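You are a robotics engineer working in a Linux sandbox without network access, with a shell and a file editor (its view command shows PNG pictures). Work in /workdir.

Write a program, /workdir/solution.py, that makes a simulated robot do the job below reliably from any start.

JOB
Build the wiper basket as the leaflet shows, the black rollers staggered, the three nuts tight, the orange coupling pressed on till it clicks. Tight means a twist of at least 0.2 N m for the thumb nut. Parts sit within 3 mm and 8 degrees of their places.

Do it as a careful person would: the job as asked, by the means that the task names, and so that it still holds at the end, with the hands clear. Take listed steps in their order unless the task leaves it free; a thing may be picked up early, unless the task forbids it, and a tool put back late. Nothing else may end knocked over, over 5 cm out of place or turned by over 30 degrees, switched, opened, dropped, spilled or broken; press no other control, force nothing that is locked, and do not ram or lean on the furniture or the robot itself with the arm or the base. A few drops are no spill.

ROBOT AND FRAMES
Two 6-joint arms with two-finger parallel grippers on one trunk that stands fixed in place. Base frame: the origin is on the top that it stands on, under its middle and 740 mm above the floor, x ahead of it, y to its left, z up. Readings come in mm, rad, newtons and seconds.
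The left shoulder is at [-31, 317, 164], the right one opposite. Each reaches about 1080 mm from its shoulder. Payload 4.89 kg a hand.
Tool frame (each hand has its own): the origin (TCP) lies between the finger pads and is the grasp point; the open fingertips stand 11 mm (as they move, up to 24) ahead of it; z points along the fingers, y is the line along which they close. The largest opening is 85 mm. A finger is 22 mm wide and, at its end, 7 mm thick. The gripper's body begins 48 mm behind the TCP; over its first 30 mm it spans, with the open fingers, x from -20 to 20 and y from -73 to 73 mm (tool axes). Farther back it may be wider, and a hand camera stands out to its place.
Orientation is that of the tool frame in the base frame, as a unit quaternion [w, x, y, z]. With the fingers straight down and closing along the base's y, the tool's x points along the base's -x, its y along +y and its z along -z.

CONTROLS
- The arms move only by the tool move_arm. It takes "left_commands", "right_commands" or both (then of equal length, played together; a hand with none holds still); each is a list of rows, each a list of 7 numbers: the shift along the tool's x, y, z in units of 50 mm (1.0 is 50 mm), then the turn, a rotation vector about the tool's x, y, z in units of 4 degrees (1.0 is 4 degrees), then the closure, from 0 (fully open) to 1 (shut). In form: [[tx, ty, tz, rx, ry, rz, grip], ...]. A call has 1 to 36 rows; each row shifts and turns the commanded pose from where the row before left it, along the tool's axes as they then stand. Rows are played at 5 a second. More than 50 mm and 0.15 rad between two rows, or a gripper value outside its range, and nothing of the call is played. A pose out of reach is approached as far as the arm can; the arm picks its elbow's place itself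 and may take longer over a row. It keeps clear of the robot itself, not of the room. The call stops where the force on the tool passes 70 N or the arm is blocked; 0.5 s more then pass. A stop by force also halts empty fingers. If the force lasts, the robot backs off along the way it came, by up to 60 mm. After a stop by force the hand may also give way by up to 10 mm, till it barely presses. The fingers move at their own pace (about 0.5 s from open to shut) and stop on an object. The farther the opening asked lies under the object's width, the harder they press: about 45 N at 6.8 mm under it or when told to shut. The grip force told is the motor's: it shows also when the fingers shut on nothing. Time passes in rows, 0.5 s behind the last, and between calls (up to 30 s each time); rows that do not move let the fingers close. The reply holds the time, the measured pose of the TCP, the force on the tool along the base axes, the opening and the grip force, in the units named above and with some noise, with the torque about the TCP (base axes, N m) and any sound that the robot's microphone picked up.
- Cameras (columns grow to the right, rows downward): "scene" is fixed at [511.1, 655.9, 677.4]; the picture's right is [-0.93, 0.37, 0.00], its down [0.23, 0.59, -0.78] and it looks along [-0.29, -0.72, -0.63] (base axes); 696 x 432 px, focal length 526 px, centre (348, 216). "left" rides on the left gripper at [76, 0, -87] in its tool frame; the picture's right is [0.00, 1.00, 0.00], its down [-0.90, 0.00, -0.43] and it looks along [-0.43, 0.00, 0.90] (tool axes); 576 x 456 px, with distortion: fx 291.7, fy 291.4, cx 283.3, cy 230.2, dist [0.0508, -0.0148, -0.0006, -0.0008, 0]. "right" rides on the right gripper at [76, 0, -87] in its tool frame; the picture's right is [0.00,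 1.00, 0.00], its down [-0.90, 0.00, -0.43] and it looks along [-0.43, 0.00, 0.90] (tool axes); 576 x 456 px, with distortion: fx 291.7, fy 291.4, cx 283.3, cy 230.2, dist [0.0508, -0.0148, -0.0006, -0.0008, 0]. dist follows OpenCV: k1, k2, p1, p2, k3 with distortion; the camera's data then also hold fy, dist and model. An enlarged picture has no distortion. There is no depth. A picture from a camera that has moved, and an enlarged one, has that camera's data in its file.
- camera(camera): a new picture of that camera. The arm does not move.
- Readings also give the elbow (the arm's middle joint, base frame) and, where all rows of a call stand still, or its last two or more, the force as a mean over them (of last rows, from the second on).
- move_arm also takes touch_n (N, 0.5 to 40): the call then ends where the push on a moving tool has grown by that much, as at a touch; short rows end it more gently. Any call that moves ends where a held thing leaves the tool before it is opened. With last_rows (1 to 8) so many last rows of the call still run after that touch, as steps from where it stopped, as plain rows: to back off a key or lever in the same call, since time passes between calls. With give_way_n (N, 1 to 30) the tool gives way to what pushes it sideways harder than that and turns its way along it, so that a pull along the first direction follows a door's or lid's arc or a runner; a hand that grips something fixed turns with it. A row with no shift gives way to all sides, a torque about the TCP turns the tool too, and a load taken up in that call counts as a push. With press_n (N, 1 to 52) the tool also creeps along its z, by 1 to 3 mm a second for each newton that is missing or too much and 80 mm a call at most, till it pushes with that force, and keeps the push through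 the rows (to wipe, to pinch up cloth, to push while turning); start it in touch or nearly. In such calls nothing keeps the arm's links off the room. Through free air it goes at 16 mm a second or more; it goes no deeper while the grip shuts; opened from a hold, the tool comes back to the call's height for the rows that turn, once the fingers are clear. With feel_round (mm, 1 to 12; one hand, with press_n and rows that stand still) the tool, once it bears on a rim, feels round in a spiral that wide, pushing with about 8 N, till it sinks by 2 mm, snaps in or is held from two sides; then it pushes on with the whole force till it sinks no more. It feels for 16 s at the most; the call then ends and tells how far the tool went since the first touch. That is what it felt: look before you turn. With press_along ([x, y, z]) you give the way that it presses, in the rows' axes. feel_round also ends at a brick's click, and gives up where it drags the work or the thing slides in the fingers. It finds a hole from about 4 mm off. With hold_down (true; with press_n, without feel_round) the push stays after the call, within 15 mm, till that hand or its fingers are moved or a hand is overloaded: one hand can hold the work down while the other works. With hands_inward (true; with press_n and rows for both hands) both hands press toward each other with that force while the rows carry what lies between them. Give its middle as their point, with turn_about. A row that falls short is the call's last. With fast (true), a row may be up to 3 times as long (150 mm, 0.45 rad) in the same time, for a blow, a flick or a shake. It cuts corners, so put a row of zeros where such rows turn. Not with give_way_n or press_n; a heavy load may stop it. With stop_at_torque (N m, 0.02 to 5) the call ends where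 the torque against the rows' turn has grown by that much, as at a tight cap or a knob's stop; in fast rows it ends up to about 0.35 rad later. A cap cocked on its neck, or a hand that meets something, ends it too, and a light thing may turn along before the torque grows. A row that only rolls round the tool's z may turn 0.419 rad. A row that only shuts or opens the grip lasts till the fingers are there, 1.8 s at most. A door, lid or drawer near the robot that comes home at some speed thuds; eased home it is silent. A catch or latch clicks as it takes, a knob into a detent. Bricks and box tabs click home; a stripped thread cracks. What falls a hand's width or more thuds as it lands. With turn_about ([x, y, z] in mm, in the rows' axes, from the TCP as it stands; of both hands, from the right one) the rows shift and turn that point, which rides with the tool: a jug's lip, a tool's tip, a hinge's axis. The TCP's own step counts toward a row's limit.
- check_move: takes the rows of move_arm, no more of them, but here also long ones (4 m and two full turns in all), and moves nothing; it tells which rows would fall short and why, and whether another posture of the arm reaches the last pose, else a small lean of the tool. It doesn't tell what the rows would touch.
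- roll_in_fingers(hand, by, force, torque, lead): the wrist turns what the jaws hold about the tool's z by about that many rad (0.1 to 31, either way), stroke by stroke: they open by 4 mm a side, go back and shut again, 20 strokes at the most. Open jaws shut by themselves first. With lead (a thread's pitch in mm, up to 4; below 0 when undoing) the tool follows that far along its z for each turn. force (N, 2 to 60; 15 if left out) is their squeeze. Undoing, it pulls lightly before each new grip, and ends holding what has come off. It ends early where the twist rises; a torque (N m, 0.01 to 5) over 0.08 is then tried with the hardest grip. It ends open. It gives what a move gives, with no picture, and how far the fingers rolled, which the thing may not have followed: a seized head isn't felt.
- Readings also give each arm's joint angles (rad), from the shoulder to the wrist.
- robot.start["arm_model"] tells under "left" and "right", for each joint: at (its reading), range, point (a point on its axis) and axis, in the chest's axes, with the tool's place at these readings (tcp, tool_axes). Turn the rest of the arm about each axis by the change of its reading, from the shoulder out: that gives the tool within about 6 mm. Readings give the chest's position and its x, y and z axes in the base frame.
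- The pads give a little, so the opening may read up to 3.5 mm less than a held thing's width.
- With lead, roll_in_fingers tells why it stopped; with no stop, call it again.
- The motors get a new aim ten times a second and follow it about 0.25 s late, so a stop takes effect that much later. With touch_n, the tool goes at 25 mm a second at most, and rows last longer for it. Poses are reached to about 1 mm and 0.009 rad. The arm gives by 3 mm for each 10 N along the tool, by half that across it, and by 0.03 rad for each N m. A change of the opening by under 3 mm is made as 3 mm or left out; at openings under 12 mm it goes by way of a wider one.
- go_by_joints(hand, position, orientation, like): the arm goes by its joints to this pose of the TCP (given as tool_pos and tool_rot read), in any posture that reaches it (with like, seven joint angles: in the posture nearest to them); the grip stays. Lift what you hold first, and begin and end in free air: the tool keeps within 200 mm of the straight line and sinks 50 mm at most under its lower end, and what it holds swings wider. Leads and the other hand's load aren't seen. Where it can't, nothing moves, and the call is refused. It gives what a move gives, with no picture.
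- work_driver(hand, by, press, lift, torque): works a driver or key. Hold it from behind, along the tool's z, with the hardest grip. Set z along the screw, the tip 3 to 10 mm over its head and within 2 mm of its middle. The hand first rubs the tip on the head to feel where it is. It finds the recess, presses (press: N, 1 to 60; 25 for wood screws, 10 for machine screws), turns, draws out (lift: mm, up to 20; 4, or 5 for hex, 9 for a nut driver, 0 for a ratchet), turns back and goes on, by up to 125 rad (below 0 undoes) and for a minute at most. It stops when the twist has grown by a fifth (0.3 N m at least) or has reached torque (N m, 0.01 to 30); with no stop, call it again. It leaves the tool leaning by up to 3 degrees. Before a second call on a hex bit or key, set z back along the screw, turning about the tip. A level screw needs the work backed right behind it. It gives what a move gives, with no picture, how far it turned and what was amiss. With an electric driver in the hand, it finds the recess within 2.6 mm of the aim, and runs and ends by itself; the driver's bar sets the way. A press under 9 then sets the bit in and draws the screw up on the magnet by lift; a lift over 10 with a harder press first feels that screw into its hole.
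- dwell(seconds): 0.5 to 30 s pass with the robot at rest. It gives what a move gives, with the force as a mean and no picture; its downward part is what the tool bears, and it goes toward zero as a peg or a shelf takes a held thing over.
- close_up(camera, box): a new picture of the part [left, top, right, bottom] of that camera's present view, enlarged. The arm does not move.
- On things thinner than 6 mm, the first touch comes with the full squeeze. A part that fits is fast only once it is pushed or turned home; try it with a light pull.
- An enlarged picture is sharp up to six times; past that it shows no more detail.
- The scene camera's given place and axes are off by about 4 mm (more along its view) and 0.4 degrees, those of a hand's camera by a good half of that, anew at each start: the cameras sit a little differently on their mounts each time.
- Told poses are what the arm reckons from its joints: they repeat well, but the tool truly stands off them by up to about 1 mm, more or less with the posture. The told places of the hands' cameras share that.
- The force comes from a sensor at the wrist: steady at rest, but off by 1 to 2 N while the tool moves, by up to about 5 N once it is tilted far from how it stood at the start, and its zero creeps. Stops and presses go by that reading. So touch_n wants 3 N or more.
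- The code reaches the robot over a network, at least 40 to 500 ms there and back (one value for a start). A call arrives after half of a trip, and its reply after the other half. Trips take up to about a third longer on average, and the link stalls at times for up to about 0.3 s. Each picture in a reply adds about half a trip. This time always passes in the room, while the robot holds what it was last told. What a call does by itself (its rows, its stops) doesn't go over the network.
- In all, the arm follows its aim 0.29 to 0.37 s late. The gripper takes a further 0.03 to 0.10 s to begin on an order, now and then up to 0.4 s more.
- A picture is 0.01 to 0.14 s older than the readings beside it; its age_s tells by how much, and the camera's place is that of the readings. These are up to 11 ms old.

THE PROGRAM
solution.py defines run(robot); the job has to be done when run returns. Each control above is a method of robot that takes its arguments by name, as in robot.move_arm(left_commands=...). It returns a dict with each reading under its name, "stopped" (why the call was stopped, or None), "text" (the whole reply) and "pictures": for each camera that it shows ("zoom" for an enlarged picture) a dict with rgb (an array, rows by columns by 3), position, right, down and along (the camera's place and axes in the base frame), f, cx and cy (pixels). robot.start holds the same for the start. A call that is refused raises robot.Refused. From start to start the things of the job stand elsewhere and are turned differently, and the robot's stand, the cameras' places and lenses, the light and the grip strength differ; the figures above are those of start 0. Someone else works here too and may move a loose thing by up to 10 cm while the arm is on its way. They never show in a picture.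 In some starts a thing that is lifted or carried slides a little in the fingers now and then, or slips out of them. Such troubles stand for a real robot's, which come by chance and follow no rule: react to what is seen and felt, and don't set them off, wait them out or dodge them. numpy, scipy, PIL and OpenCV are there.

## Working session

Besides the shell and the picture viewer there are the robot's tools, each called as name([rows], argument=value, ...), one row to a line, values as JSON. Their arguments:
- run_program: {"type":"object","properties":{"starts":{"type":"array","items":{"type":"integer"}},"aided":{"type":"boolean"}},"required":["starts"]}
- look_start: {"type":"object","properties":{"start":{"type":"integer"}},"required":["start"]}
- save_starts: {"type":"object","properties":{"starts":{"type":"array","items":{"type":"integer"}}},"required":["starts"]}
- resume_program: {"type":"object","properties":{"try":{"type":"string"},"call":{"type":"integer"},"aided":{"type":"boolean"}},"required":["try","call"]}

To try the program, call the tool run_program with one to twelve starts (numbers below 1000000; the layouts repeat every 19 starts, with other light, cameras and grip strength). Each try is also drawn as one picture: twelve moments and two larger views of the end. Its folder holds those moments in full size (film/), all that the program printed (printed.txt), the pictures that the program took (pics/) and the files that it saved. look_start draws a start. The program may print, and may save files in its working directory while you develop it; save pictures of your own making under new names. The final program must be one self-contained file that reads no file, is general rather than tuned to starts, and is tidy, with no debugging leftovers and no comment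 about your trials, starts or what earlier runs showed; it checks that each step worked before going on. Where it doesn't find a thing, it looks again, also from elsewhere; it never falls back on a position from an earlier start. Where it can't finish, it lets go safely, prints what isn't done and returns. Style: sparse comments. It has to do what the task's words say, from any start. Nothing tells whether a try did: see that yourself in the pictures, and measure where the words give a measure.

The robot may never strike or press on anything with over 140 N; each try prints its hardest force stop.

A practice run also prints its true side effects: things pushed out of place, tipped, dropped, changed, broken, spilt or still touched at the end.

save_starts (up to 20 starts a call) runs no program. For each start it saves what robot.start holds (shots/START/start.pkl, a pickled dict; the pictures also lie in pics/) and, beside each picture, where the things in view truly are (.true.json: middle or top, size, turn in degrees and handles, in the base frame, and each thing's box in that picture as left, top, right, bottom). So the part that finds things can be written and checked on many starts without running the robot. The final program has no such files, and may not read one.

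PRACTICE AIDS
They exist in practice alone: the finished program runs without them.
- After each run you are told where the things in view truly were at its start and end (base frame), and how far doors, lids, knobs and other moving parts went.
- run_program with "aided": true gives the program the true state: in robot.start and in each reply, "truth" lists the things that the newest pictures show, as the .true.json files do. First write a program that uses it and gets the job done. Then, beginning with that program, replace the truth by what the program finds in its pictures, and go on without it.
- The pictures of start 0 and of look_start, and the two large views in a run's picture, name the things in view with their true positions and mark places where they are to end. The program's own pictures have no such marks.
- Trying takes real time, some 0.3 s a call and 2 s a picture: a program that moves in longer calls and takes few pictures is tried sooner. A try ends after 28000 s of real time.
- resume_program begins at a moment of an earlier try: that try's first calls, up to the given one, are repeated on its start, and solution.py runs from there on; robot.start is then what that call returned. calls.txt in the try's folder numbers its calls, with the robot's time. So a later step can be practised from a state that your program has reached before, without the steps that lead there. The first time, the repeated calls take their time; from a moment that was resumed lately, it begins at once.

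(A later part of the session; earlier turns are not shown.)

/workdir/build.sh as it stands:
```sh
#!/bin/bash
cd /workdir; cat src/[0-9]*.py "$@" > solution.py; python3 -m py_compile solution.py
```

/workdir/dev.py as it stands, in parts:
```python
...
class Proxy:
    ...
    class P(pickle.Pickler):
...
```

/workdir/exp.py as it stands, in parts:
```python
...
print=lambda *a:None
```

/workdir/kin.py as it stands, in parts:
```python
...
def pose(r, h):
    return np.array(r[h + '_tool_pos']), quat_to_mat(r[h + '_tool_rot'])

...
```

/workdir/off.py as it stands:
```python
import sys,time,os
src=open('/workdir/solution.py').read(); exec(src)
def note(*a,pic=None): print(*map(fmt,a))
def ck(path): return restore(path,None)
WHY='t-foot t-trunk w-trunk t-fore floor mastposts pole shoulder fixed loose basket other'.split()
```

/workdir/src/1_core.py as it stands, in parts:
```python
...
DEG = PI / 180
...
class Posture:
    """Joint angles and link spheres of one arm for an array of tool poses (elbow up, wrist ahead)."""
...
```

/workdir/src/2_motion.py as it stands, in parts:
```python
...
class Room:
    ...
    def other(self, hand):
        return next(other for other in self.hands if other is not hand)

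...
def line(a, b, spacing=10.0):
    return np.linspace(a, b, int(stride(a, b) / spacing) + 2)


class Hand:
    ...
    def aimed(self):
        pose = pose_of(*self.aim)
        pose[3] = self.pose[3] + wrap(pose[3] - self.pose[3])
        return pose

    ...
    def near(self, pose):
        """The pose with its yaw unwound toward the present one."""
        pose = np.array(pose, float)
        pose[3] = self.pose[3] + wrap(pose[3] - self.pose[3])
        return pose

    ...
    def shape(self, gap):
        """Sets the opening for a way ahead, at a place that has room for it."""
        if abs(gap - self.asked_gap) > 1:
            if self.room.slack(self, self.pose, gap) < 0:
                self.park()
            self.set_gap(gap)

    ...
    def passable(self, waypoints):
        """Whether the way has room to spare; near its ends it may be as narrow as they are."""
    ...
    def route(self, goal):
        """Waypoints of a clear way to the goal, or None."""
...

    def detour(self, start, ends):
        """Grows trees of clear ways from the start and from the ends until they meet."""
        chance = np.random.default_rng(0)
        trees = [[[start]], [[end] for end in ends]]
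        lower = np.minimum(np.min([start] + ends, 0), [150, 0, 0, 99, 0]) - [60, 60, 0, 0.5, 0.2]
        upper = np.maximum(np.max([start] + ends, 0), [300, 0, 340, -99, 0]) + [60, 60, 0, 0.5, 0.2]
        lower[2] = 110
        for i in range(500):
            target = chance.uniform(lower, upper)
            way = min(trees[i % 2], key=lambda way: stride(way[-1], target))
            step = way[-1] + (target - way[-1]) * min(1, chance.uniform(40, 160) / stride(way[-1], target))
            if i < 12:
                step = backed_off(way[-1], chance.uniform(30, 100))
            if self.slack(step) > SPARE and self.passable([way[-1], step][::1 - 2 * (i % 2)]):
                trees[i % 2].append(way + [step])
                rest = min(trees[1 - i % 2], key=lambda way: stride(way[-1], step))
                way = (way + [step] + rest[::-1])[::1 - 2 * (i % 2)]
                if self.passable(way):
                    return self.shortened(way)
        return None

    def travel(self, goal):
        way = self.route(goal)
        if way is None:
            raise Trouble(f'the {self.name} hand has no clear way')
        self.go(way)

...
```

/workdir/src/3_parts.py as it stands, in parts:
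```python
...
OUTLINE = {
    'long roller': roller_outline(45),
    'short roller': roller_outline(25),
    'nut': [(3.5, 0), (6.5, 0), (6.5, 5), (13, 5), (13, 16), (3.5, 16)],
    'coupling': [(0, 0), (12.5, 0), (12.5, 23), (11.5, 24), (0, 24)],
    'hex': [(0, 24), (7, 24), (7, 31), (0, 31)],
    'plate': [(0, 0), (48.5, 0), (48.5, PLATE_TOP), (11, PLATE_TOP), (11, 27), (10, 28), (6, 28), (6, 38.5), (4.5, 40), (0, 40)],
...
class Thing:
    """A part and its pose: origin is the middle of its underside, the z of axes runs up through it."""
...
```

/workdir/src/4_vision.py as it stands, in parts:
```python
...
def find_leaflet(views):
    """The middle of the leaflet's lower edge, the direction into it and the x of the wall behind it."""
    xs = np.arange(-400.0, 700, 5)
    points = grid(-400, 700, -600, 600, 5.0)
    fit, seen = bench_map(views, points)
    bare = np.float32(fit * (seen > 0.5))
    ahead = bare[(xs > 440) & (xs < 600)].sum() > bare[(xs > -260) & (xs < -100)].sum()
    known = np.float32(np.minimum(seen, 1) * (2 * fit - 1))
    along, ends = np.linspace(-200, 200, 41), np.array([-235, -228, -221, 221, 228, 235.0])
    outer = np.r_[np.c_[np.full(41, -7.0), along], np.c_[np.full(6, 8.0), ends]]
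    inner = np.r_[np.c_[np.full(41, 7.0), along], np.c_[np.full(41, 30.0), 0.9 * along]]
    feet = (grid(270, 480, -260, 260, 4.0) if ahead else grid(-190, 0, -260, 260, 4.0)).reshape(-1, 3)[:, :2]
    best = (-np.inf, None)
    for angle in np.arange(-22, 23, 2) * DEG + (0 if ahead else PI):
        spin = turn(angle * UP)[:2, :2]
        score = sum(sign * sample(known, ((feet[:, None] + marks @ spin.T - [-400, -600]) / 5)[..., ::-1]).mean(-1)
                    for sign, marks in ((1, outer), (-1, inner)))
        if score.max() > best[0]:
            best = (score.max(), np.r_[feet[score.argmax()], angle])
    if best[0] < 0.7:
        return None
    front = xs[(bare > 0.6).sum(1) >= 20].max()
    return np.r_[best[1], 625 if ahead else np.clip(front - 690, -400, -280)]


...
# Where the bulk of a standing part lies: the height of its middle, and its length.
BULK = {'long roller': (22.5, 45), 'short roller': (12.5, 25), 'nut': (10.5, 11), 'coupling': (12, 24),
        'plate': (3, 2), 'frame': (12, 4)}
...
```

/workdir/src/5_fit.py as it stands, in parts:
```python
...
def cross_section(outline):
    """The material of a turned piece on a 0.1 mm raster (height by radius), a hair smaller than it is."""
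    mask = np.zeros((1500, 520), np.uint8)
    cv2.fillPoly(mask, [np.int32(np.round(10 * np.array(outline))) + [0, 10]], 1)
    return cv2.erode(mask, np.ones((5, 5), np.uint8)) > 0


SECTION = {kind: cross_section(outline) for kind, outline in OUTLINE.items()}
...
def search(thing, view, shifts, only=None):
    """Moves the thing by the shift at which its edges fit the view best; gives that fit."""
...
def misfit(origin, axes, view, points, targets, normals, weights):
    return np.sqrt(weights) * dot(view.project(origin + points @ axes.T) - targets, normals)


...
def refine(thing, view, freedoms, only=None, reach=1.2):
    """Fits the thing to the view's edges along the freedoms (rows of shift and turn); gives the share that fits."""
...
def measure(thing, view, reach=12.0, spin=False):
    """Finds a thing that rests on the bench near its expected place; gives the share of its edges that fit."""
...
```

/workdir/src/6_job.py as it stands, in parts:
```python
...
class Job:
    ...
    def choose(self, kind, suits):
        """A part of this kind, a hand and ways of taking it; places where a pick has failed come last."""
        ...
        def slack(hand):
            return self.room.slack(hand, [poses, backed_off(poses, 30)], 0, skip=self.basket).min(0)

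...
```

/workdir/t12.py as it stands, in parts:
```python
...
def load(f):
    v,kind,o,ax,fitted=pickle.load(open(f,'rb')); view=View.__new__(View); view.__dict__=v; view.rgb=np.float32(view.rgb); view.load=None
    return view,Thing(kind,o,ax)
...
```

```bash
cd /workdir; cat t12.py; cat ov.py; python3 -c "
import json,glob
d=json.load(open(glob.glob('shots/0/**/*scene*.true.json',recursive=True)[0]))
for t in (d if isinstance(d,list) else d.get('things',d)):
    if any(k in t['name'] for k in ('coupling','plate','frame')): print(t)
"; python3 - <<'EOF'
import pickle,numpy as np
from PIL import Image
a=[pickle.load(open(f,'rb'))[0]['rgb'] for f in ('/workdir/runs/033_start42/ov_016.pkl','/workdir/runs/033_start42/ov_015.pkl')]
print([x.shape for x in a])
h=min(x.shape[0] for x in a)
Image.fromarray(np.hstack([x[:h] for x in a])).save('/workdir/view/a.png')
EOF
```

```text
exec(open('off.py').read())
import re
def load(f):
    v,kind,o,ax,fitted=pickle.load(open(f,'rb')); view=View.__new__(View); view.__dict__=v; view.rgb=np.float32(view.rgb); view.load=None
    return view,Thing(kind,o,ax)
if __name__=='__main__':
  n={}
  for log in sorted(glob.glob('runs/031*/log.txt')+glob.glob('runs/030*/log.txt')):
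    for m in re.finditer(r' seen .*#(\d+)',open(log).read()):
        view,t=load(log[:-7]+f'ov_{int(m[1]):03d}.pkl'); n[t.kind]=n.get(t.kind,0)+1
        if n[t.kind]<=(8 if t.kind=='nut' else 2):
            t0=time.time(); print(t.kind,end=''); likeliest_rest(t,view); print(f'      {time.time()-t0:.1f}s') if n[t.kind]==1 else 0
def overlay(thing,view,only=None):
    im=np.clip(view.rgb,0,255).astype(np.uint8).copy()
    pts,ways=visible_edges(thing,view,only)
    if len(pts):
        w=match(thing,view,pts,ways,1.3)[2]
        for u,k in zip(edge_pixels(thing,view,pts,ways)[0],w):
            cv2.circle(im,(int(u[0]*16),int(u[1]*16)),14,(0,255,0) if k>.5 else (255,0,0),-1,cv2.LINE_AA,4)
    return im
{'name': 'wiper frame', 'centre': [124.0, -42.0, 73.0], 'size': [98.0, 98.0, 146.0], 'yaw': 66.0, 'tilt': 0, 'foot_top_z': [0.0, 146.0], 'box': [375, 158, 425, 245]}
{'name': 'top plate', 'centre': [5.0, 124.0, 20.0], 'size': [97.0, 98.0, 40.0], 'yaw': 102.0, 'tilt': 0, 'foot_top_z': [0.0, 40.0], 'box': [471, 248, 527, 288]}
{'name': 'drive coupling', 'centre': [177.0, 255.0, 16.0], 'size': [25.0, 25.0, 31.0], 'yaw': 76.0, 'tilt': 0, 'foot_top_z': [0.0, 31.0], 'box': [444, 338, 462, 360]}
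[(454, 576, 3), (454, 576, 3)]
```

View /workdir/view/a.png

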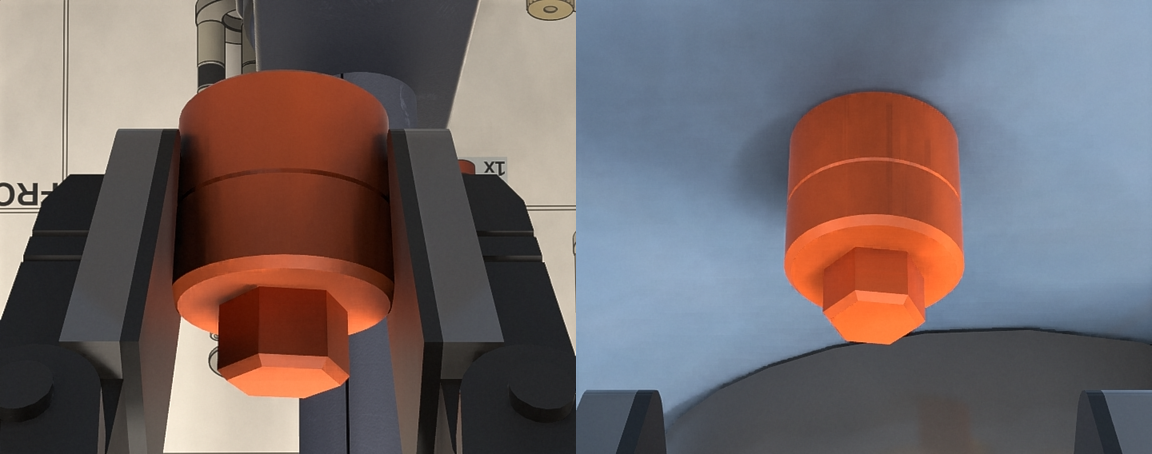

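```bash
cd /workdir; ./build.sh dev.py; cat > t13.py <<'EOF'
exec(open('t12.py').read().split("if __name__")[0])
from scipy.optimize import least_squares as LS
D=[]
for log in sorted(glob.glob('runs/03[23]_start*/log.txt')):
    for m in re.finditer(r' (seen|held) .*#(\d+)',open(log).read()):
        f=log[:-7]+f'ov_{int(m[2]):03d}.pkl'
        if pickle.load(open(f,'rb'))[1]!='coupling': continue
        view,t=load(f)
        if t.axes[2,2]>0.99: D.append((m[1],view,t,f))
print(len(D))
# dims: side top, top r, top z, groove z, bottom r
x=np.array([22.0,11.5,23.0,12.0,12.5])
def outline(x): return [(0,0),(x[4],0),(12.5,x[3]),(12.5,x[0]),(x[1],x[2]),(0,x[2])]
def setm(x):
    OUTLINE['coupling']=[(0,0),(12.5,0),(12.5,x[0]),(x[1],x[2]),(0,x[2])]; OUTLINE['hex']=[(0,x[2]),(7.5,x[2]),(7.5,31),(0,31)]
    for k in('coupling','hex'): SECTION[k]=cross_section(OUTLINE[k])
res=[]
for h1,r2,h2 in [(23,11.5,24),(22,11.5,23),(21,11.5,22),(21.2,11.7,22),(22.2,11.7,23),(21.5,11.5,22.5),(20.5,11.5,21.5)]:
    setm([h1,r2,h2]); out=[]
    for what,view,t,f in D:
        s=Thing('coupling',t.origin,t.axes)
        if what=='seen':
            s.origin[2]=0
            fit=max(measure(s,view,3),0); out.append(fit)
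    print(h1,r2,h2,np.mean(out).round(3),np.round(out,2)[:14])
EOF
OMP_NUM_THREADS=1 python3 t13.py
```

```text
63
23 11.5 24 0.834 [0.91 0.73 0.74 0.73 0.82 0.92 0.73 0.82 0.95 0.89 0.71 0.96 0.69 0.78]
22 11.5 23 0.893 [0.97 0.81 0.82 0.81 0.9  0.93 0.86 0.85 0.95 0.92 0.77 0.97 0.79 0.89]
21 11.5 22 0.827 [0.91 0.71 0.74 0.75 0.87 0.92 0.65 0.78 0.86 0.86 0.71 0.94 0.74 0.85]
21.2 11.7 22 0.808 [0.88 0.72 0.73 0.72 0.86 0.89 0.62 0.78 0.88 0.87 0.69 0.91 0.71 0.79]
22.2 11.7 23 0.814 [0.84 0.78 0.8  0.79 0.81 0.81 0.79 0.81 0.82 0.88 0.77 0.81 0.78 0.85]
21.5 11.5 22.5 0.884 [0.91 0.79 0.81 0.81 0.9  0.93 0.87 0.84 0.92 0.9  0.77 0.96 0.79 0.9 ]
20.5 11.5 21.5 0.739 [0.81 0.59 0.62 0.63 0.78 0.9  0.55 0.7  0.75 0.76 0.61 0.86 0.63 0.75]
```

```bash
cd /workdir; cat > t13.py <<'EOF'
exec(open('t12.py').read().split("if __name__")[0])
from scipy.optimize import least_squares as LS
D=[]
for log in sorted(glob.glob('runs/03[23]_start*/log.txt')):
    for m in re.finditer(r' (seen|held) .*#(\d+)',open(log).read()):
        f=log[:-7]+f'ov_{int(m[2]):03d}.pkl'
        if pickle.load(open(f,'rb'))[1]!='coupling': continue
        view,t=load(f)
        if t.axes[2,2]>0.99 and m[1]=='seen': D.append((m[1],view,t,f))
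def setm(x):
    R,h1,r2,h2,rb=x
    OUTLINE['coupling']=[(0,0),(rb,0),(rb,3),(R,3.01),(R,h1),(r2,h2),(0,h2)] if 0 else [(0,0),(R,0),(R,h1),(r2,h2),(0,h2)]; OUTLINE['hex']=[(0,h2),(7.5,h2),(7.5,31),(0,31)]
    for k in('coupling','hex'): SECTION[k]=cross_section(OUTLINE[k])
x=np.array([12.5,21.8,11.5,22.8,12.5])
for it in range(3):
    setm(x); P=[]
    for what,view,t,f in D:
        t.origin[2]=0; measure(t,view,3); refine(t,view,np.diag([3,3,1,0,0,0.])[:3]); pts,tg,nr,w=t.pairs
        r=np.hypot(pts[:,0],pts[:,1]); cls=np.where(pts[:,2]<.01,0,np.where(abs(pts[:,2]-x[1])<.01,1,np.where(abs(pts[:,2]-x[3])<.01,2,3)))
        P.append((view,t,pts,tg,nr,w,cls,r))
    def res(p):
        R,h1,r2,h2,rb=p[:5]; out=[]
        for i,(view,t,pts,tg,nr,w,cls,r) in enumerate(P):
            q=pts.copy(); q[:,:2]*=(np.choose(cls,[rb,R,r2,R])/r)[:,None]; q[:,2]=np.choose(cls,[0,h1,h2,pts[:,2]])
            d=p[5+3*i:8+3*i]; out+=[misfit(t.origin+d,t.axes,view,q,tg,nr,w),[(t.origin[2]+d[2])/0.3]]
        return np.concatenate(out+[[(R-12.5)*FIX]])
    for FIX in (0,1000):
        s=LS(res,np.r_[x,np.zeros(3*len(P))],loss='soft_l1',f_scale=0.5)
        print(it,FIX,s.x[:5].round(2),np.std(s.fun).round(3),np.array([p[1].origin[2] for p in P])[:8].round(1))
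    x=s.x[:5]
EOF
OMP_NUM_THREADS=4 python3 t13.py
```

```text
0 0 [12.56 21.55 11.55 22.64 12.55] 0.332 [0.4 0.8 0.8 0.7 0.3 0.4 0.3 0.7]
0 1000 [12.54 21.55 11.53 22.64 12.52] 0.563 [0.4 0.8 0.8 0.7 0.3 0.4 0.3 0.7]
1 0 [12.57 21.53 11.55 22.63 12.55] 0.346 [0.2 0.8 0.8 0.7 0.1 0.2 0.5 0.5]
1 1000 [12.54 21.53 11.53 22.63 12.53] 0.589 [0.2 0.8 0.8 0.7 0.1 0.2 0.5 0.5]
2 0 [12.57 21.53 11.55 22.63 12.55] 0.35 [0.2 0.8 0.8 0.7 0.1 0.2 0.6 0.5]
2 1000 [12.54 21.53 11.53 22.62 12.53] 0.594 [0.2 0.8 0.8 0.7 0.1 0.2 0.6 0.5]
```

```bash
cd /workdir; python3 - <<'EOF'
import re
s=open('src/3_parts.py').read()
s=s.replace("'coupling': [(0, 0), (12.5, 0), (12.5, 23), (11.5, 24), (0, 24)],","'coupling': [(0, 0), (12.5, 0), (12.5, 21.5), (11.5, 22.55), (0, 22.55)],").replace("'hex': [(0, 24), (7, 24), (7, 31), (0, 31)],","'hex': [(0, 22.55), (7, 22.55), (7, 31), (0, 31)],")
open('src/3_parts.py','w').write(s)
s=open('src/4_vision.py').read()
s=s.replace("'coupling': (12, 24)","'coupling': (11.5, 23)")
open('src/4_vision.py','w').write(s)
EOF
cat > st.py <<'EOF'
import re,glob,sys,numpy as np,collections
R=collections.defaultdict(list)
for log in [l for p in sys.argv[1:] for l in glob.glob(f'runs/{p}_start*/log.txt')]:
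    L=open(log).read().split('\n'); kind=None
    num=lambda s:[float(x) for x in re.findall(r'-?\d+\.\d+',s)]
    for i,l in enumerate(L):
        m=re.search(r'hover \w+ ([a-z ]+) \[',l)
        if m: kind=m[1]
        if ' ready ' in l and ' held ' in L[i+1] and ' basket ' in L[i+2]:
            t=num(l)[1]; R[kind,int(np.sign(t)*(abs(t)>5)*(1+(abs(t)>25)))].append(num(L[i+1])[:7]+num(L[i+2])[:4])
np.set_printoptions(precision=1,suppress=True,linewidth=200)
for k in sorted(R): a=np.array(R[k]); print(k,len(a),'held',a[:,0].mean().round(2),a[:,1:4].mean(0),a[:,1:4].std(0),'lean',a[:,4].mean().round(1),a[:,4].std().round(1),'basket',a[:,7].mean().round(2),a[:,8:].std(0))
EOF
python3 st.py 031 032 033; grep -h -B1 -A3 TROUBLE runs/033_start4[12]/log.txt | cut -c1-150 | head -30
```

```text
('coupling', -2) 2 held 0.96 [-0.2  0.7  0.5] [0.1 0.1 0. ] lean 0.7 1.6 basket 0.91 [0.3 0.1 0.1]
('coupling', -1) 11 held 0.84 [-0.6  0.5  0.9] [0.4 0.6 0.3] lean 0.7 0.3 basket 0.86 [0.5 0.8 0.3]
('coupling', 0) 5 held 0.79 [-1.   0.2  1. ] [0.3 0.7 0.6] lean 1.7 0.1 basket 0.84 [0.2 0.2 0.2]
('coupling', 2) 12 held 0.69 [-0.8  0.1  1.3] [1.4 0.4 2.3] lean 0.3 1.6 basket 0.76 [1.3 0.9 0.5]
('long roller', -2) 3 held 0.78 [ 0.1  0.2 -0.1] [0.1 0.5 0.1] lean 0.1 0.0 basket 0.76 [0.3 0.1 0.2]
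('long roller', -1) 8 held 0.85 [ 0.3  0.1 -0.3] [0.3 0.5 0.2] lean -0.0 0.1 basket 0.79 [0.2 0.3 0.3]
('long roller', 0) 47 held 0.84 [ 0.2 -0.  -0.4] [0.4 0.6 0.3] lean -0.1 0.1 basket 0.81 [0.3 0.3 0.3]
('long roller', 1) 10 held 0.8 [ 0.1 -0.2 -0.4] [0.4 0.4 0.5] lean -0.1 0.1 basket 0.8 [0.2 0.4 0.4]
('long roller', 2) 1 held 0.91 [1.4 0.5 0.8] [0. 0. 0.] lean -0.1 0.0 basket 0.81 [0. 0. 0.]
('nut', 0) 35 held 0.78 [-0.3  0.1 -0. ] [0.5 0.6 0.4] lean 0.2 0.6 basket 0.82 [1.6 1.1 0.2]
('plate', -1) 4 held 0.91 [ 0.2  0.  -0.8] [0.4 0.7 0.3] lean 0.3 0.2 basket 0.55 [0.9 1.9 1.1]
('plate', 0) 21 held 0.86 [ 0.4  0.  -0.8] [0.4 0.6 0.3] lean 0.7 0.2 basket 0.77 [1.  1.3 0.5]
('plate', 1) 1 held 0.81 [ 1.   0.1 -1.2] [0. 0. 0.] lean 1.1 0.0 basket 0.81 [0. 0. 0.]
('short roller', -2) 2 held 0.9 [ 0.2 -0.1  0.1] [0.7 0.3 0.2] lean -0.2 0.1 basket 0.8 [0.2 0.2 0.7]
('short roller', -1) 7 held 0.72 [ 0.3  0.2 -0.1] [0.6 0.5 0.1] lean 0.2 0.1 basket 0.78 [0.1 0.2 0.2]
('short roller', 0) 20 held 0.84 [ 0.  -0.2 -0.1] [0.3 0.5 1.5] lean 0.1 0.4 basket 0.83 [0.3 0.3 0.4]
('short roller', 1) 2 held 0.84 [-0.1  0.6 -0.1] [0.1 0.2 0.1] lean 0.0 0.1 basket 0.82 [0.  0.3 0.1]
('short roller', 2) 5 held 0.83 [-0.1 -0.3 -0.2] [0.3 0.5 0.5] lean -0.1 0.1 basket 0.77 [0.2 0.5 0.3]
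130  seen 0.12 [-13.6 2.4 27.8] [-0.2 0.5 0.8] #9
130 TROUBLE top plate on the rods the plate is not where it was
130 === ck 2 call 37/36 LOCATE
142  basket 0.87 [-0.0 -1.4 0.3] -0.27 [-0.1 0.1] #10
181 things plat 169,243 0.91; long -20,-222 0.89; long 59,-160 0.88; nut 249,238 LYING 0.86; long 105,-54 0.86; coup -26,313 0.86; nut 302,284 LYING 0
--
142  seen 0.14 [-3.6 3.1 0.0] [0.0 0.0 1.0] #9
142 TROUBLE top plate on the rods the plate is not where it was
142 === ck 2 call 40/39 LOCATE
150  basket 0.86 [1.3 1.8 -0.4] 0.19 [-0.1 -0.0] #10
216 things plat 12,202 0.84; nut 221,247 0.78; coup 160,340 0.77; long 96,-86 0.74; long 130,-234 0.74; shor 300,-170 0.73; long 173,-301 0.73; shor 2
--
368  seated 0.09
368 TROUBLE coupling pressed home the part is not to be seen down on its seat
368 === ck 6 call 135/134 LOCATE
376  basket 0.74 [-0.8 -0.0 -0.4] 0.24 [-0.2 -0.2] #20
443 things long 173,-301 0.81; nut 221,247 0.78; long 96,-86 0.75; long 130,-234 0.73; long 105,-162 0.73; shor 300,-170 0.72; long 53,-194 0.72; nut 
--
491  seated 0.11
491 TROUBLE coupling pressed home the part is not to be seen down on its seat
491 === ck 8 call 172/171 LOCATE
496  basket 0.76 [0.1 -0.1 0.4] -0.12 [-0.2 -0.1] #23
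548 things long 173,-300 0.78; nut 221,247 0.78; nut 326,222 0.78; long 96,-85 0.76; long 130,-234 0.75; shor 326,-89 0.73; shor 300,-170 0.73; shor 2
```

```bash
cd /workdir; ./build.sh dev.py; grep -n -B8 -m1 TROUBLE runs/032_start38/log.txt | cut -c1-160; cat > t14.py <<'EOF'
exec(open('off.py').read())
def why(job,h,pose):
    s=job.room.slack(h,pose,load=h.load(),beside=[job.room.other(h).pose]); g=np.array([x[0] for x in job.room.why]); W=WHY if h.held is None else WHY[:4]+['load']+WHY[4:]
    o=np.argsort(g)[:3]; return f'{float(s):.1f} '+' '.join(f'{W[i]}:{g[i]:.0f}' for i in o)
def show(job,h,a,b,sp=40):
    for p in line(a,b,sp):
        A=Posture(h.side,p); print('  ',p[:3].round(),(p[3:]/DEG).round(),'roll',A.roll.round(2),'bend',A.bend.round(2),A.ok,why(job,h,p))
if __name__=='__main__':
  for f,n in (('runs/033_start48/ck_02.pkl',0),(sorted(glob.glob('runs/032_start38/ck_*.pkl'))[-1],1)):
    job=ck(f); h=job.hands[n]; print(f,job.room.leaflet.round(2),h.pose.round(2),job.room.other(h).pose.round(2))
    show(job,h,h.aimed(),h.near(h.parking),60)
EOF
OMP_NUM_THREADS=1 python3 t14.py; python3 -c "
import json,glob
for s in (0,3,4,10,11,13):
  for f in glob.glob(f'shots/{s}/**/*.true.json',recursive=True):
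    d=json.load(open(f))
    for t in (d if isinstance(d,list) else d.get('things',d)):
      if 'leaflet' in t['name']: print(s,t['centre'],t['yaw'],t['size'])
"
```

```text
42-199  entry [0.5 -0.6 -0.3] [-0.1 -0.6 0.0] fall 40.21
43-205  down [0.3 -0.6 0.9] [0.1 -0.8 -0.1]
44-208  basket 0.81 [0.2 0.1 -0.2] 0.18 [-0.2 0.1] #20
45-208  shown 0.73
46-208 === ck 4 call 86/85 long roller on rod 1 in layer 2
47-213 hover right long roller [0.0 -158.0] [-180.0 0.0] 21.01
48-213  seen 0.89 [-0.6 -0.4 0.0] [0.0 0.0 1.0] #21
49-220  gap 25.50 [0.1 -0.8 0.4]
50:222 TROUBLE long roller on rod 1 in layer 2 the right hand has no clear way
runs/033_start48/ck_02.pkl [ -66.     16.      3.11 -285.  ] [163.4   -8.7  269.9   -1.75  -0.  ] [ 299.6  -440.2   329.8    -3.14    0.  ]
   [162.  -9. 271.] [-100.    0.] roll [2.42] bend [1.91] [ True] 62.3 t-fore:62 pole:92 fixed:116
   [180.  47. 279.] [-110.    0.] roll [2.13] bend [1.99] [ True] 62.3 t-fore:62 fixed:88 pole:128
   [197. 103. 286.] [-120.    0.] roll [1.81] bend [2.05] [ True] 50.3 fixed:50 t-fore:62 pole:161
   [214. 159. 293.] [-130.    0.] roll [1.45] bend [2.1] [ True] 10.9 fixed:11 t-fore:62 t-trunk:168
   [231. 216. 301.] [-140.    0.] roll [1.05] bend [2.12] [ True] -19.7 fixed:-20 t-fore:62 t-trunk:139
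   [248. 272. 308.] [-150.    0.] roll [0.6] bend [2.13] [ True] -24.9 fixed:-25 t-fore:62 t-trunk:128
   [266. 328. 315.] [-160.    0.] roll [0.13] bend [2.12] [ True] -20.4 fixed:-20 t-fore:62 t-trunk:134
   [283. 384. 323.] [-170.    0.] roll [-0.3] bend [2.1] [ True] 9.2 fixed:9 t-fore:62 pole:74
   [300. 440. 330.] [-180.    0.] roll [-0.67] bend [2.06] [ True] 39.3 pole:39 fixed:55 t-fore:62
runs/032_start38/ck_11.pkl [ -94.   -104.      3.28 -330.  ] [  -0.6  -158.5   270.1    -3.14    0.  ] [300.8  440.   329.4    3.14  -0.  ]
   [  -1. -158.  270.] [-180.    0.] roll [1.28] bend [2.2] [ True] 25.3 fixed:25 shoulder:45 pole:62
   [  42. -199.  278.] [-180.    0.] roll [1.] bend [2.22] [ True] 20.6 shoulder:21 fixed:26 t-fore:62
   [  85. -239.  287.] [-180.    0.] roll [0.61] bend [2.22] [ True] -48.5 fixed:-48 t-fore:62 t-trunk:63
   [ 128. -279.  296.] [-180.    0.] roll [0.09] bend [2.19] [False] -99.0 fixed:-68 load:44 t-trunk:45
   [ 171. -319.  304.] [-180.    0.] roll [-0.37] bend [2.17] [False] -99.0 fixed:-33 load:43 t-trunk:44
   [ 214. -360.  313.] [-180.    0.] roll [-0.57] bend [2.15] [ True] 17.3 fixed:17 pole:53 t-fore:62
   [ 257. -400.  321.] [-180.    0.] roll [-0.64] bend [2.12] [ True] 25.1 pole:25 fixed:59 t-fore:62
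   [ 300. -440.  330.] [-180.    0.] roll [-0.67] bend [2.06] [ True] 39.3 pole:39 t-fore:62 fixed:97
```

```bash
cd /workdir; cat > t15.py <<'EOF'
exec(open('t14.py').read().split("if __name__")[0])
job=ck('runs/032_start38/ck_05.pkl'); h=job.hands[1]; print(job.room.leaflet.round(2),job.basket.origin.round(),h.pose.round(2),job.room.other(h).pose.round(2))
P=h.pose.copy(); P[2]=200
show(job,h,P,np.r_[160,-42,200,P[3:]],30)
t0=time.time(); h.slack(np.tile(P,(1000,1))); print(time.time()-t0)
t0=time.time(); [h.slack(P) for _ in range(100)]; print((time.time()-t0)/100)
job=ck('runs/033_start48/ck_02.pkl'); h=job.hands[0]
P=h.aimed(); show(job,h,P,np.r_[360,250,330,-2.2,0],60); show(job,h,np.r_[360,250,330,-2.2,0],h.near(h.parking),60)
EOF
OMP_NUM_THREADS=1 python3 t15.py; grep -h leaflet runs/032_start38/printed.txt | head -3;  ls shots/0 shots/0/pics; grep -l leaflet shots/*/pics/*.true.json | head -40 | tr '\n' ' '
```

```text
[ -94.   -104.      3.28 -330.  ] [124. -42.   1.] [  -0.8  -158.3    94.5    -3.14    0.  ] [300.8  440.   329.4    3.14  -0.  ]
   [  -1. -158.  200.] [-180.    0.] roll [1.27] bend [2.37] [ True] 28.1 fixed:28 shoulder:45 pole:57
   [  22. -142.  200.] [-180.    0.] roll [1.21] bend [2.36] [ True] 22.5 shoulder:23 fixed:49 pole:51
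   [  45. -125.  200.] [-180.    0.] roll [1.15] bend [2.33] [ True] 11.3 shoulder:11 pole:54 basket:61
   [  68. -108.  200.] [-180.    0.] roll [1.1] bend [2.31] [ True] 8.4 shoulder:8 basket:36 pole:59
   [ 91. -92. 200.] [-180.    0.] roll [1.06] bend [2.28] [ True] 10.9 shoulder:11 basket:14 pole:52
   [114. -75. 200.] [-180.    0.] roll [1.02] bend [2.24] [ True] 8.9 basket:9 shoulder:17 pole:52
   [137. -59. 200.] [-180.    0.] roll [0.99] bend [2.2] [ True] 6.6 basket:7 shoulder:24 pole:59
   [160. -42. 200.] [-180.    0.] roll [0.96] bend [2.16] [ True] 3.7 basket:4 shoulder:32 t-fore:62
0.29425835609436035
0.0013696885108947755
   [162.  -9. 271.] [-100.    0.] roll [2.42] bend [1.91] [ True] 62.3 t-fore:62 pole:92 fixed:116
   [195.  34. 281.] [-104.    0.] roll [2.22] bend [1.95] [ True] 62.3 t-fore:62 fixed:99 pole:135
   [228.  77. 291.] [-109.    0.] roll [2.] bend [1.98] [ True] 62.3 t-fore:62 fixed:80 pole:185
   [261. 121. 301.] [-113.    0.] roll [1.77] bend [1.99] [ True] 62.3 t-fore:62 fixed:64 pole:193
   [294. 164. 310.] [-117.    0.] roll [1.53] bend [1.99] [ True] 57.1 fixed:57 t-fore:62 pole:180
   [327. 207. 320.] [-122.    0.] roll [1.29] bend [1.97] [ True] 62.3 t-fore:62 fixed:63 pole:172
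   [360. 250. 330.] [-126.    0.] roll [1.06] bend [1.94] [ True] 62.3 t-fore:62 fixed:82 pole:171
   [360. 250. 330.] [-126.    0.] roll [1.06] bend [1.94] [ True] 62.3 t-fore:62 fixed:82 pole:171
   [345. 298. 330.] [-140.    0.] roll [0.67] bend [1.99] [ True] 61.1 fixed:61 t-fore:62 pole:176
   [330. 345. 330.] [-153.    0.] roll [0.24] bend [2.03] [ True] 37.3 fixed:37 t-fore:62 pole:139
   [315. 392. 330.] [-167.    0.] roll [-0.21] bend [2.05] [ True] 33.8 fixed:34 t-fore:62 pole:87
   [300. 440. 330.] [-180.    0.] roll [-0.67] bend [2.06] [ True] 39.3 pole:39 fixed:55 t-fore:62
shots/0:
pics
start.pkl

shots/0/pics:
000_left.json
000_left.png
000_left.true.json
000_right.json
000_right.png
000_right.true.json
000_scene.json
000_scene.png
000_scene.true.json
shots/1/pics/000_left.true.json shots/1/pics/000_right.true.json shots/1/pics/000_scene.true.json shots/100/pics/000_left.true.json shots/100/pics/000_right.true.json shots/100/pics/000_scene.true.json shots/101/pics/000_left.true.json shots/101/pics/000_right.true.json shots/101/pics/000_scene.true.json shots/102/pics/000_left.true.json shots/102/pics/000_right.true.json shots/102/pics/000_scene.true.json shots/103/pics/000_left.true.json shots/103/pics/000_right.true.json shots/103/pics/000_scene.true.json shots/104/pics/000_left.true.json shots/104/pics/000_right.true.json shots/104/pics/000_scene.true.json shots/107/pics/000_left.true.json shots/107/pics/000_right.true.json shots/107/pics/000_scene.true.json shots/109/pics/000_left.true.json shots/109/pics/000_right.true.json shots/109/pics/000_scene.true.json shots/110/pics/000_left.true.json shots/110/pics/000_right.true.json shots/110/pics/000_scene.true.json shots/111/pics/000_left.true.json shots/111/pics/000_right.true.json shots/111/pics/000_scene.true.json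 shots/112/pics/000_left.true.json shots/112/pics/000_right.true.json shots/112/pics/000_scene.true.json shots/113/pics/000_left.true.json shots/113/pics/000_right.true.json shots/113/pics/000_scene.true.json shots/115/pics/000_left.true.json shots/115/pics/000_right.true.json shots/115/pics/000_scene.true.json shots/116/pics/000_left.true.json 
```

```bash
cd /workdir; cat > t15.py <<'EOF'
exec(open('t14.py').read().split("if __name__")[0])
job=ck('runs/033_start48/ck_02.pkl'); h=job.hands[0]
import inspect
s=src[src.index('    def detour'):src.index('    def travel(')]
s=s.replace("        return None","        global T; T=trees\n        return None")
exec('class X:\n'+s); Hand.detour=X.detour
t0=time.time(); print(h.route(h.parking),time.time()-t0)
for t in T:
    a=np.array([w[-1] for w in t]); print(len(t),a.min(0).round(1),a.max(0).round(1))
print(h.passable([h.aimed(),np.r_[360,250,330,-2.2,0],h.near(h.parking)]))
EOF
OMP_NUM_THREADS=1 python3 t15.py; python3 -c "
import json,glob
for s in (0,3,4,10,11,13):
  for f in glob.glob(f'shots/{s}/pics/*.true.json'):
    d=json.load(open(f))
    for t in (d if isinstance(d,list) else d.get('things',d)):
      if 'leaflet' in t['name']: print(s,t['centre'],t['yaw'],t['size'])
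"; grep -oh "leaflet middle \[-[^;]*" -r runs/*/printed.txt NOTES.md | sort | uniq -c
```

```text
None 3.268273115158081
71 [104.1 -62.1 115.   -3.6  -0.2] [ 3.492e+02  4.700e+02  3.446e+02 -1.000e-01  2.000e-01]
131 [103.  -64.3 121.2  -3.5  -0.2] [3.578e+02 4.688e+02 4.287e+02 3.500e+00 2.000e-01]
True
```

```bash
cd /workdir; for s in 41 43 45; do echo "#### $s"; grep -E "DROP|TROUBLE|TRUTH|aside|rests|  seen|hover|things" runs/032_start$s/log.txt | sed -E 's/\.0([ ,\]])/\1/g; s/TROUBLE/T/; s/, /,/g' | awk '/things/{o=$1" things"; n=split($0,a,";"); for(i=1;i<=n;i++) if(a[i]~/LYING/) o=o a[i]; print o; next} /hover/{h=$0; sub(/^[0-9]+ hover/,"",h); next} /rests/{r=$0; sub(/^[0-9]+ +rests/,"",r); next} /seen/{ if (r!="") print $1 h " |" r " |" $3,$4,$5,$6,$NF; else print $1 h " |" $3; r=""; next} {print}' | cut -c1-170 | awk '!s[substr($0,index($0," "))]++' | head -70; done
```

```text
#### 41
116 things
122 right short roller [261.8 -55.8] [150.0 0.0] 24.63 |0.94
131 DROP short roller [243.5 -21.9 194.2] -0.03
135 T short roller on rod 1 in layer 1 dropped
192 things nut 249,238 LYING 0.86 nut 302,285 LYING 0.84 nut 272,149 LYING 0.67
209 right short roller [252.0 -36.0] [-180.0 0.0] 24.63 |0.96
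245 T drill nut the right hand was stopped: it fell short
291 things nut 249,238 LYING 0.86 nut 302,284 LYING 0.83
307 left nut [272.5 149.5] [-180.0 0.0] 17.24 |0.88
317 DROP nut [220.8 128.4 227.8] -0.04
320 TRUTH thumb nut [213.0,224.0,13.0] -105.00 150
322 TRUTH thumb nut [212.0,226.0,8.0] -102.00 180
322 T drill nut dropped
394 left nut [303.3 286.2] [160.0 0.0] 15.63 |0.86
411 aside [200.0 -20.0 0.0] 160.00 0.00 -0.34
434 right long roller [273.0 58.4] [-180.0 0.0] 33.82 |0.90
447 DROP long roller [235.1 71.4 212.6] -0.03
452 T long roller on rod 2 in layer 1 dropped
509 things nut 249,238 LYING 0.86
526 right long roller [247.8 67.8] [-160.0 0.0] 18.98 |0.91
571 left coupling [-26.2 312.7] [30.0 -30.0] 14.42 |0.92
582 DROP coupling [181.9 212.9 164.6] -14.24
587 TRUTH drive coupling [-13.0,64.0,15.0] -39.00 137
588 T drill coupling dropped
630 TRUTH drive coupling [-10.0,64.0,14.0] -48.00 122
647 T drill coupling no coupling is in reach
673 TRUTH drive coupling [-10.0,64.0,13.0] -44.00 115
758 things nut 248,238 LYING 0.84
821 things nut 248,238 LYING 0.86
#### 43
109 things
115 left short roller [73.1 123.3] [-140.0 0.0] 15.44 |0.93
125 DROP short roller [73.2 124.2 177.2] 0.00
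128 T short roller on rod 1 in layer 1 dropped
192 left short roller [73.0 125.0] [-180.0 0.0] 18.09 |0.96
226 right nut [11.8 -78.2] [-70.0 12.0] 8.41 |0.86
240 aside [320.0 0.0 0.0] -70.00 0.00 12.07
253 right nut [319.9 0.6] [-70.0 0.0] 17.24 |0.86
261 DROP nut [320.2 0.8 211.3] 0.00
263 TRUTH thumb nut [168.0,-54.0,11.0] -87.00 47
264 TRUTH thumb nut [176.0,-51.0,13.0] -71.00 90
264 T drill nut dropped
311 things nut 178,-50 LYING 0.86
325 right nut [72.6 -168.6] [-170.0 -12.0] 13.61 |0.84
340 aside [320.0 0.0 0.0] -170.00 0.00 -11.63
353 right nut [320.2 1.2] [-160.0 0.0] 17.24 |0.83
369 aside [320.0 80.0 0.0] -150.00 0.00 0.80
390 left long roller [214.2 158.2] [160.0 0.0] 15.88 |0.86
400 DROP long roller [214.8 157.4 153.6] 0.00
403 T long roller on rod 2 in layer 1 dropped
455 things nut 178,-51 LYING 0.85
468 left long roller [214.6 160.0] [160.0 0.0] 18.55 |0.86
504 right coupling [237.3 -270.9] [-180.0 -12.0] 17.44 |0.82
512 DROP coupling [251.0 -252.7 95.3] -12.00
513 TRUTH drive coupling [251.0,-298.0,12.0] 6.00 96
514 T drill coupling dropped
560 things nut 178,-50 LYING 0.86 coup 249,-295 LYING 0.84
573 right coupling [249.4 -310.1] [270.0 -20.0] 14.32 | 0:0.28 90:0.32 90:0.49 180:0.27 |0.54 [1.4 4.0 0.0] #45
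581 TRUTH drive coupling [251.0,-299.0,12.0] 8.00 96
587 T drill coupling there is no free spot for the coupling
696 things nut 178,-50 LYING 0.85
749 things nut 179,-50 LYING 0.86
#### 45
115 things
122 left short roller [79.3 167.3] [-150.0 12.0] 17.38 |0.94
134 DROP short roller [83.7 68.1 194.4] 11.89
141 T short roller on rod 1 in layer 1 dropped
211 left short roller [84.3 71.7] [-120.0 -12.0] 11.52 |0.89
256 right nut [166.2 -222.7] [-170.0 -12.0] 13.61 |0.86
270 aside [260.0 -40.0 0.0] -170.00 0.00 -11.87
284 right nut [259.3 -41.0] [-160.0 0.0] 16.87 |0.86
296 DROP nut [259.1 -40.7 193.9] 0.00
298 TRUTH thumb nut [152.0,115.0,13.0] 134.00 89
300 T drill nut dropped
349 things nut 155,119 LYING 0.80
367 right nut [49.4 -247.4] [120.0 22.0] 14.54 |0.81
381 aside [260.0 -20.0 0.0] 110.00 0.00 21.88
396 right nut [260.4 -19.5] [110.0 0.0] 17.24 |0.84
415 aside [260.0 -20.0 0.0] 110.00 0.00 0.09
438 left long roller [222.2 96.2] [150.0 0.0] 15.10 |0.84
448 DROP long roller [212.5 77.2 213.0] -0.04
453 T long roller on rod 2 in layer 1 dropped
510 things nut 155,118 LYING 0.79
523 left long roller [223.0 97.2] [150.0 0.0] 15.11 |0.87
561 right coupling [240.0 -270.4] [-180.0 -12.0] 17.44 |0.89
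573 DROP coupling [209.8 -174.9 140.7] -11.98
577 T drill coupling dropped
639 right coupling [216.2 -193.8] [-180.0 0.0] 14.37 | 0:0.71 90:0.16 90:0.18 180:0.38 |0.73 [0.2 -1.5 0.0] #45
659 aside [180.0 -140.0 0.0] -180.00 0.00 -1.60
681 left long roller [122.6 136.0] [150.0 0.0] 15.72 |0.84
690 DROP long roller [121.9 135.6 193.5] 0.00
694 T long roller on rod 3 in layer 1 dropped
764 left long roller [122.6 138.0] [150.0 0.0] 17.25 |0.81
803 right nut [260.0 -17.4] [160.0 0.0] 16.79 |0.85
813 DROP nut [259.3 -19.0 227.9] 0.00
880 right nut [259.4 -16.0] [160.0 0.0] 17.24 |0.85
899 aside [260.0 -20.0 0.0] 160.00 0.00 -0.32
915 right plate [303.4 -169.1] [160.0 0.0] 32.74 |0.84
926 DROP plate [275.6 -145.5 235.3] 0.01
930 T drill plate dropped
978 things nut 155,118 LYING 0.80
992 right plate [286.9 -147.3] [-180.0 0.0] 32.74 |0.87
1014 aside [320.0 -140.0 0.0] -180.00 0.00 -0.80
1036 left long roller [200.3 147.7] [-180.0 0.0] 16.79 |0.81
1046 DROP long roller [172.7 96.6 213.3] 0.00
1049 TRUTH long roller [261.0,79.0,23.0] -60.00 180
1051 T long roller on rod 1 in layer 2 dropped
1109 things nut 155,119 LYING 0.78
1123 left long roller [262.2 80.2] [-180.0 0.0] 42.43 |0.79
1162 right nut [260.3 -19.1] [160.0 0.0] 15.11 |0.84
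1173 DROP nut [259.3 -20.6 207.8] 0.00
1242 right nut [150.9 112.5] [240.0 -20.0] 4.73 |0.84
1253 T drill nut there is no free spot for the nut
1255 T drill nut the right hand was stopped: it fell short
```

```bash
cd /workdir; grep -B7 "fell short" runs/032_start*/log.txt | cut -c1-190 | sed 's/runs.032_start//; s/.log.txt//' | head -40; for s in 39 47 48; do echo "#### $s"; grep -E "DROP|TROUBLE|TRUTH|aside|rests|  seen|hover|things" runs/032_start$s/log.txt | sed -E 's/\.0([ ,\]])/\1/g; s/TROUBLE/T/; s/, /,/g' | awk '/things/{o=$1" things"; n=split($0,a,";"); for(i=1;i<=n;i++) if(a[i]~/LYING/ && a[i]!~/nut/) o=o a[i]; if (o~/LYING/) print o; next} /hover/{h=$0; sub(/^[0-9]+ hover/,"",h); next} /rests/{r=$0; sub(/^[0-9]+ +rests/,"",r); next} /seen/{ if (r!="") print $1 h " |" r " |" $3,$4,$5,$6,$NF; r=""; next} /dropped/{next} /aside/{if ($(NF-1)==0) next} {print}' | cut -c1-170 | awk '!s[substr($0,index($0," "))]++' | head -50; done
```

```text
41-224  held 0.91 1 [0.2 0.7 -1.0] [0.0 0.0 0.0] #17
41-224  basket 0.89 [0.2 -0.2 0.2] 0.02 [-0.1 0.1] #18
41-228  entry [0.1 0.1 -0.5] [-0.3 0.2 0.2] fall 55.89
41-233  down [-0.2 -0.4 -0.5] [-0.6 0.3 -0.1]
41-236  basket 0.89 [-0.2 0.0 -0.4] -0.28 [-0.0 0.2] #19
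41-236  shown 0.94
41-236 === ck 4 call 79/78 drill nut
41:245 TROUBLE drill nut the right hand was stopped: it fell short
--
45-1226 things plat 320,-137 0.90; coup 180,-137 0.87; nut 137,-333 0.87; shor -11,229 0.80; shor 143,205 0.80; long 332,89 0.80; nut 155,119 LYING 0.78; long 204,-10 0
45-1226 === ck 27 call 475/475 drill nut
45-1242 hover right nut [150.9 112.5] [240.0 -20.0] 4.73
45-1242  seen 0.84 [-2.0 -4.5 0.0] [0.7 0.7 0.0] #88
45-1251  gap 24.80 [-0.5 -1.1 0.7]
45-1253 TROUBLE drill nut there is no free spot for the nut
45-1253 === ck 28 call 483/483 LOCATE
45:1255 TROUBLE drill nut the right hand was stopped: it fell short
45-1255 === ck 29 call 484/484 LOCATE
45:1256 TROUBLE drill nut the right hand was stopped: it fell short
45-1256 === ck 30 call 485/485 LOCATE
45:1258 TROUBLE drill nut the right hand was stopped: it fell short
45-1258 === ck 31 call 486/486 LOCATE
45:1259 TROUBLE drill nut the right hand was stopped: it fell short
45-1259 === ck 32 call 487/487 LOCATE
45:1260 TROUBLE drill nut the right hand was stopped: it fell short
45-1260 === ck 33 call 488/488 LOCATE
45:1261 TROUBLE drill nut the right hand was stopped: it fell short
#### 39
126 T short roller on rod 1 in layer 1 the left hand did not find its grip
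193 DROP short roller [208.9 93.4 193.9] 0.00
196 TRUTH short roller [201.0,108.0,17.0] -92.00 41
323 DROP nut [23.4 -87.6 212.1] 0.00
445 DROP long roller [246.3 43.7 133.9] 0.00
561 DROP coupling [144.6 -99.4 134.8] -12.02
676 DROP long roller [57.8 89.4 213.8] -0.05
789 DROP nut [220.0 140.6 123.4] 0.00
791 TRUTH thumb nut [11.0,61.0,11.0] -44.00 39
855 right nut [0.2 -157.8] [180.0 -20.0] 14.45 | 0:0.80 38:0.24 38:0.25 90:0.16 90:0.22 180:0.23 |0.80 [-3.8 -0.1 -5.0] #61
946 DROP plate [249.7 -146.2 161.3] 0.00
1063 DROP long roller [304.0 104.3 163.0] 0.00
1180 DROP nut [211.3 125.3 228.7] 0.03
1290 DROP short roller [-3.5 146.5 194.3] -0.00
1412 DROP coupling [253.0 3.2 116.5] 0.01
#### 47
125 DROP short roller [182.4 136.4 105.8] 0.00
238 DROP nut [131.2 -87.9 130.5] -0.03
240 TRUTH thumb nut [119.0,-118.0,13.0] -32.00 90
300 right nut [117.2 -119.6] [-180.0 0.0] 17.24 | 0:0.26 38:0.32 38:0.31 90:0.48 90:0.74 180:0.23 |0.74 [0.8 2.2 5.0] #23
356 DROP long roller [239.3 81.8 173.8] 0.00
441 TRUTH long roller [244.0,95.0,13.0] 68.00 90
442 T long roller on rod 2 in layer 1 the long roller has slipped out of the fingers
498 things long 244,95 LYING 0.66
546 right coupling [268.4 -138.7] [-180.0 0.0] 21.40 | 0:0.69 90:0.22 90:0.20 180:0.33 |0.71 [0.2 -0.4 0.0] #46
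556 DROP coupling [219.8 -78.4 147.2] -0.19
606 things long 244,95 LYING 0.67
666 DROP long roller [252.6 134.7 180.2] 0.00
724 things long 244,94 LYING 0.66
776 right nut [117.2 -119.6] [-180.0 0.0] 17.24 | 0:0.26 38:0.31 38:0.32 90:0.49 90:0.76 180:0.22 |0.76 [1.2 2.3 5.0] #64
795 DROP nut [161.0 138.5 176.0] 0.00
857 right nut [117.2 -119.6] [-180.0 0.0] 17.24 | 0:0.27 38:0.27 38:0.31 90:0.50 90:0.75 180:0.22 |0.75 [1.3 2.3 5.0] #68
918 DROP plate [278.6 -27.7 106.3] 0.00
967 things long 244,94 LYING 0.61
1029 DROP long roller [311.2 132.3 128.7] 0.00
1101 left long roller [311.8 132.7] [-180.0 0.0] 31.00 | 0:0.00 90:0.12 90:0.18 |0.18 [-12.0 12.4 -9.5] #87
1101 T long roller on rod 1 in layer 2 the long roller is not where it was
1144 things long 243,94 LYING 0.67
1157 left long roller [223.8 105.6] [150.0 -36.0] 15.22 | 0:0.14 90:0.40 90:0.77 |0.77 [1.6 -1.2 0.0] #89
1168 TRUTH long roller [243.0,93.0,13.0] 68.00 90
1204 right nut [116.4 -120.0] [-180.0 0.0] 17.24 | 0:0.27 38:0.31 38:0.36 90:0.48 90:0.74 180:0.26 |0.74 [1.8 2.7 5.0] #94
1226 DROP nut [138.5 140.4 108.0] 0.00
1289 right nut [117.2 -119.6] [-180.0 0.0] 17.24 | 0:0.27 38:0.33 38:0.34 90:0.50 90:0.74 180:0.24 |0.74 [1.1 2.3 5.0] #98
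1342 DROP short roller [146.0 99.7 195.8] -22.15
1455 right coupling [220.0 -142.0] [-180.0 0.0] 21.40 | 0:0.69 90:0.17 90:0.21 180:0.33 |0.71 [-0.9 0.0 0.0] #114
1466 DROP coupling [219.1 -142.0 177.1] 0.00
    if CLOCK[0]>(1500 if START in DROPS else 2100): job.tries=99; raise RuntimeError('time')
#### 48
145 DROP short roller [289.4 -163.0 123.6] 0.00
298 DROP nut [243.4 84.0 113.5] -0.04
464 DROP long roller [124.3 -125.0 173.8] 0.00
617 DROP coupling [211.4 188.7 150.1] -21.98
702 things coup 209,201 LYING 0.77
702 T drill coupling no coupling is in reach
851 DROP long roller [123.3 -127.1 213.7] 0.00
1016 DROP nut [225.1 79.2 116.3] -0.00
1161 DROP plate [102.4 168.7 101.8] -11.99
1276 T drill plate the frame is not where it was
    if CLOCK[0]>(1500 if START in DROPS else 2100): job.tries=99; raise RuntimeError('time')
```

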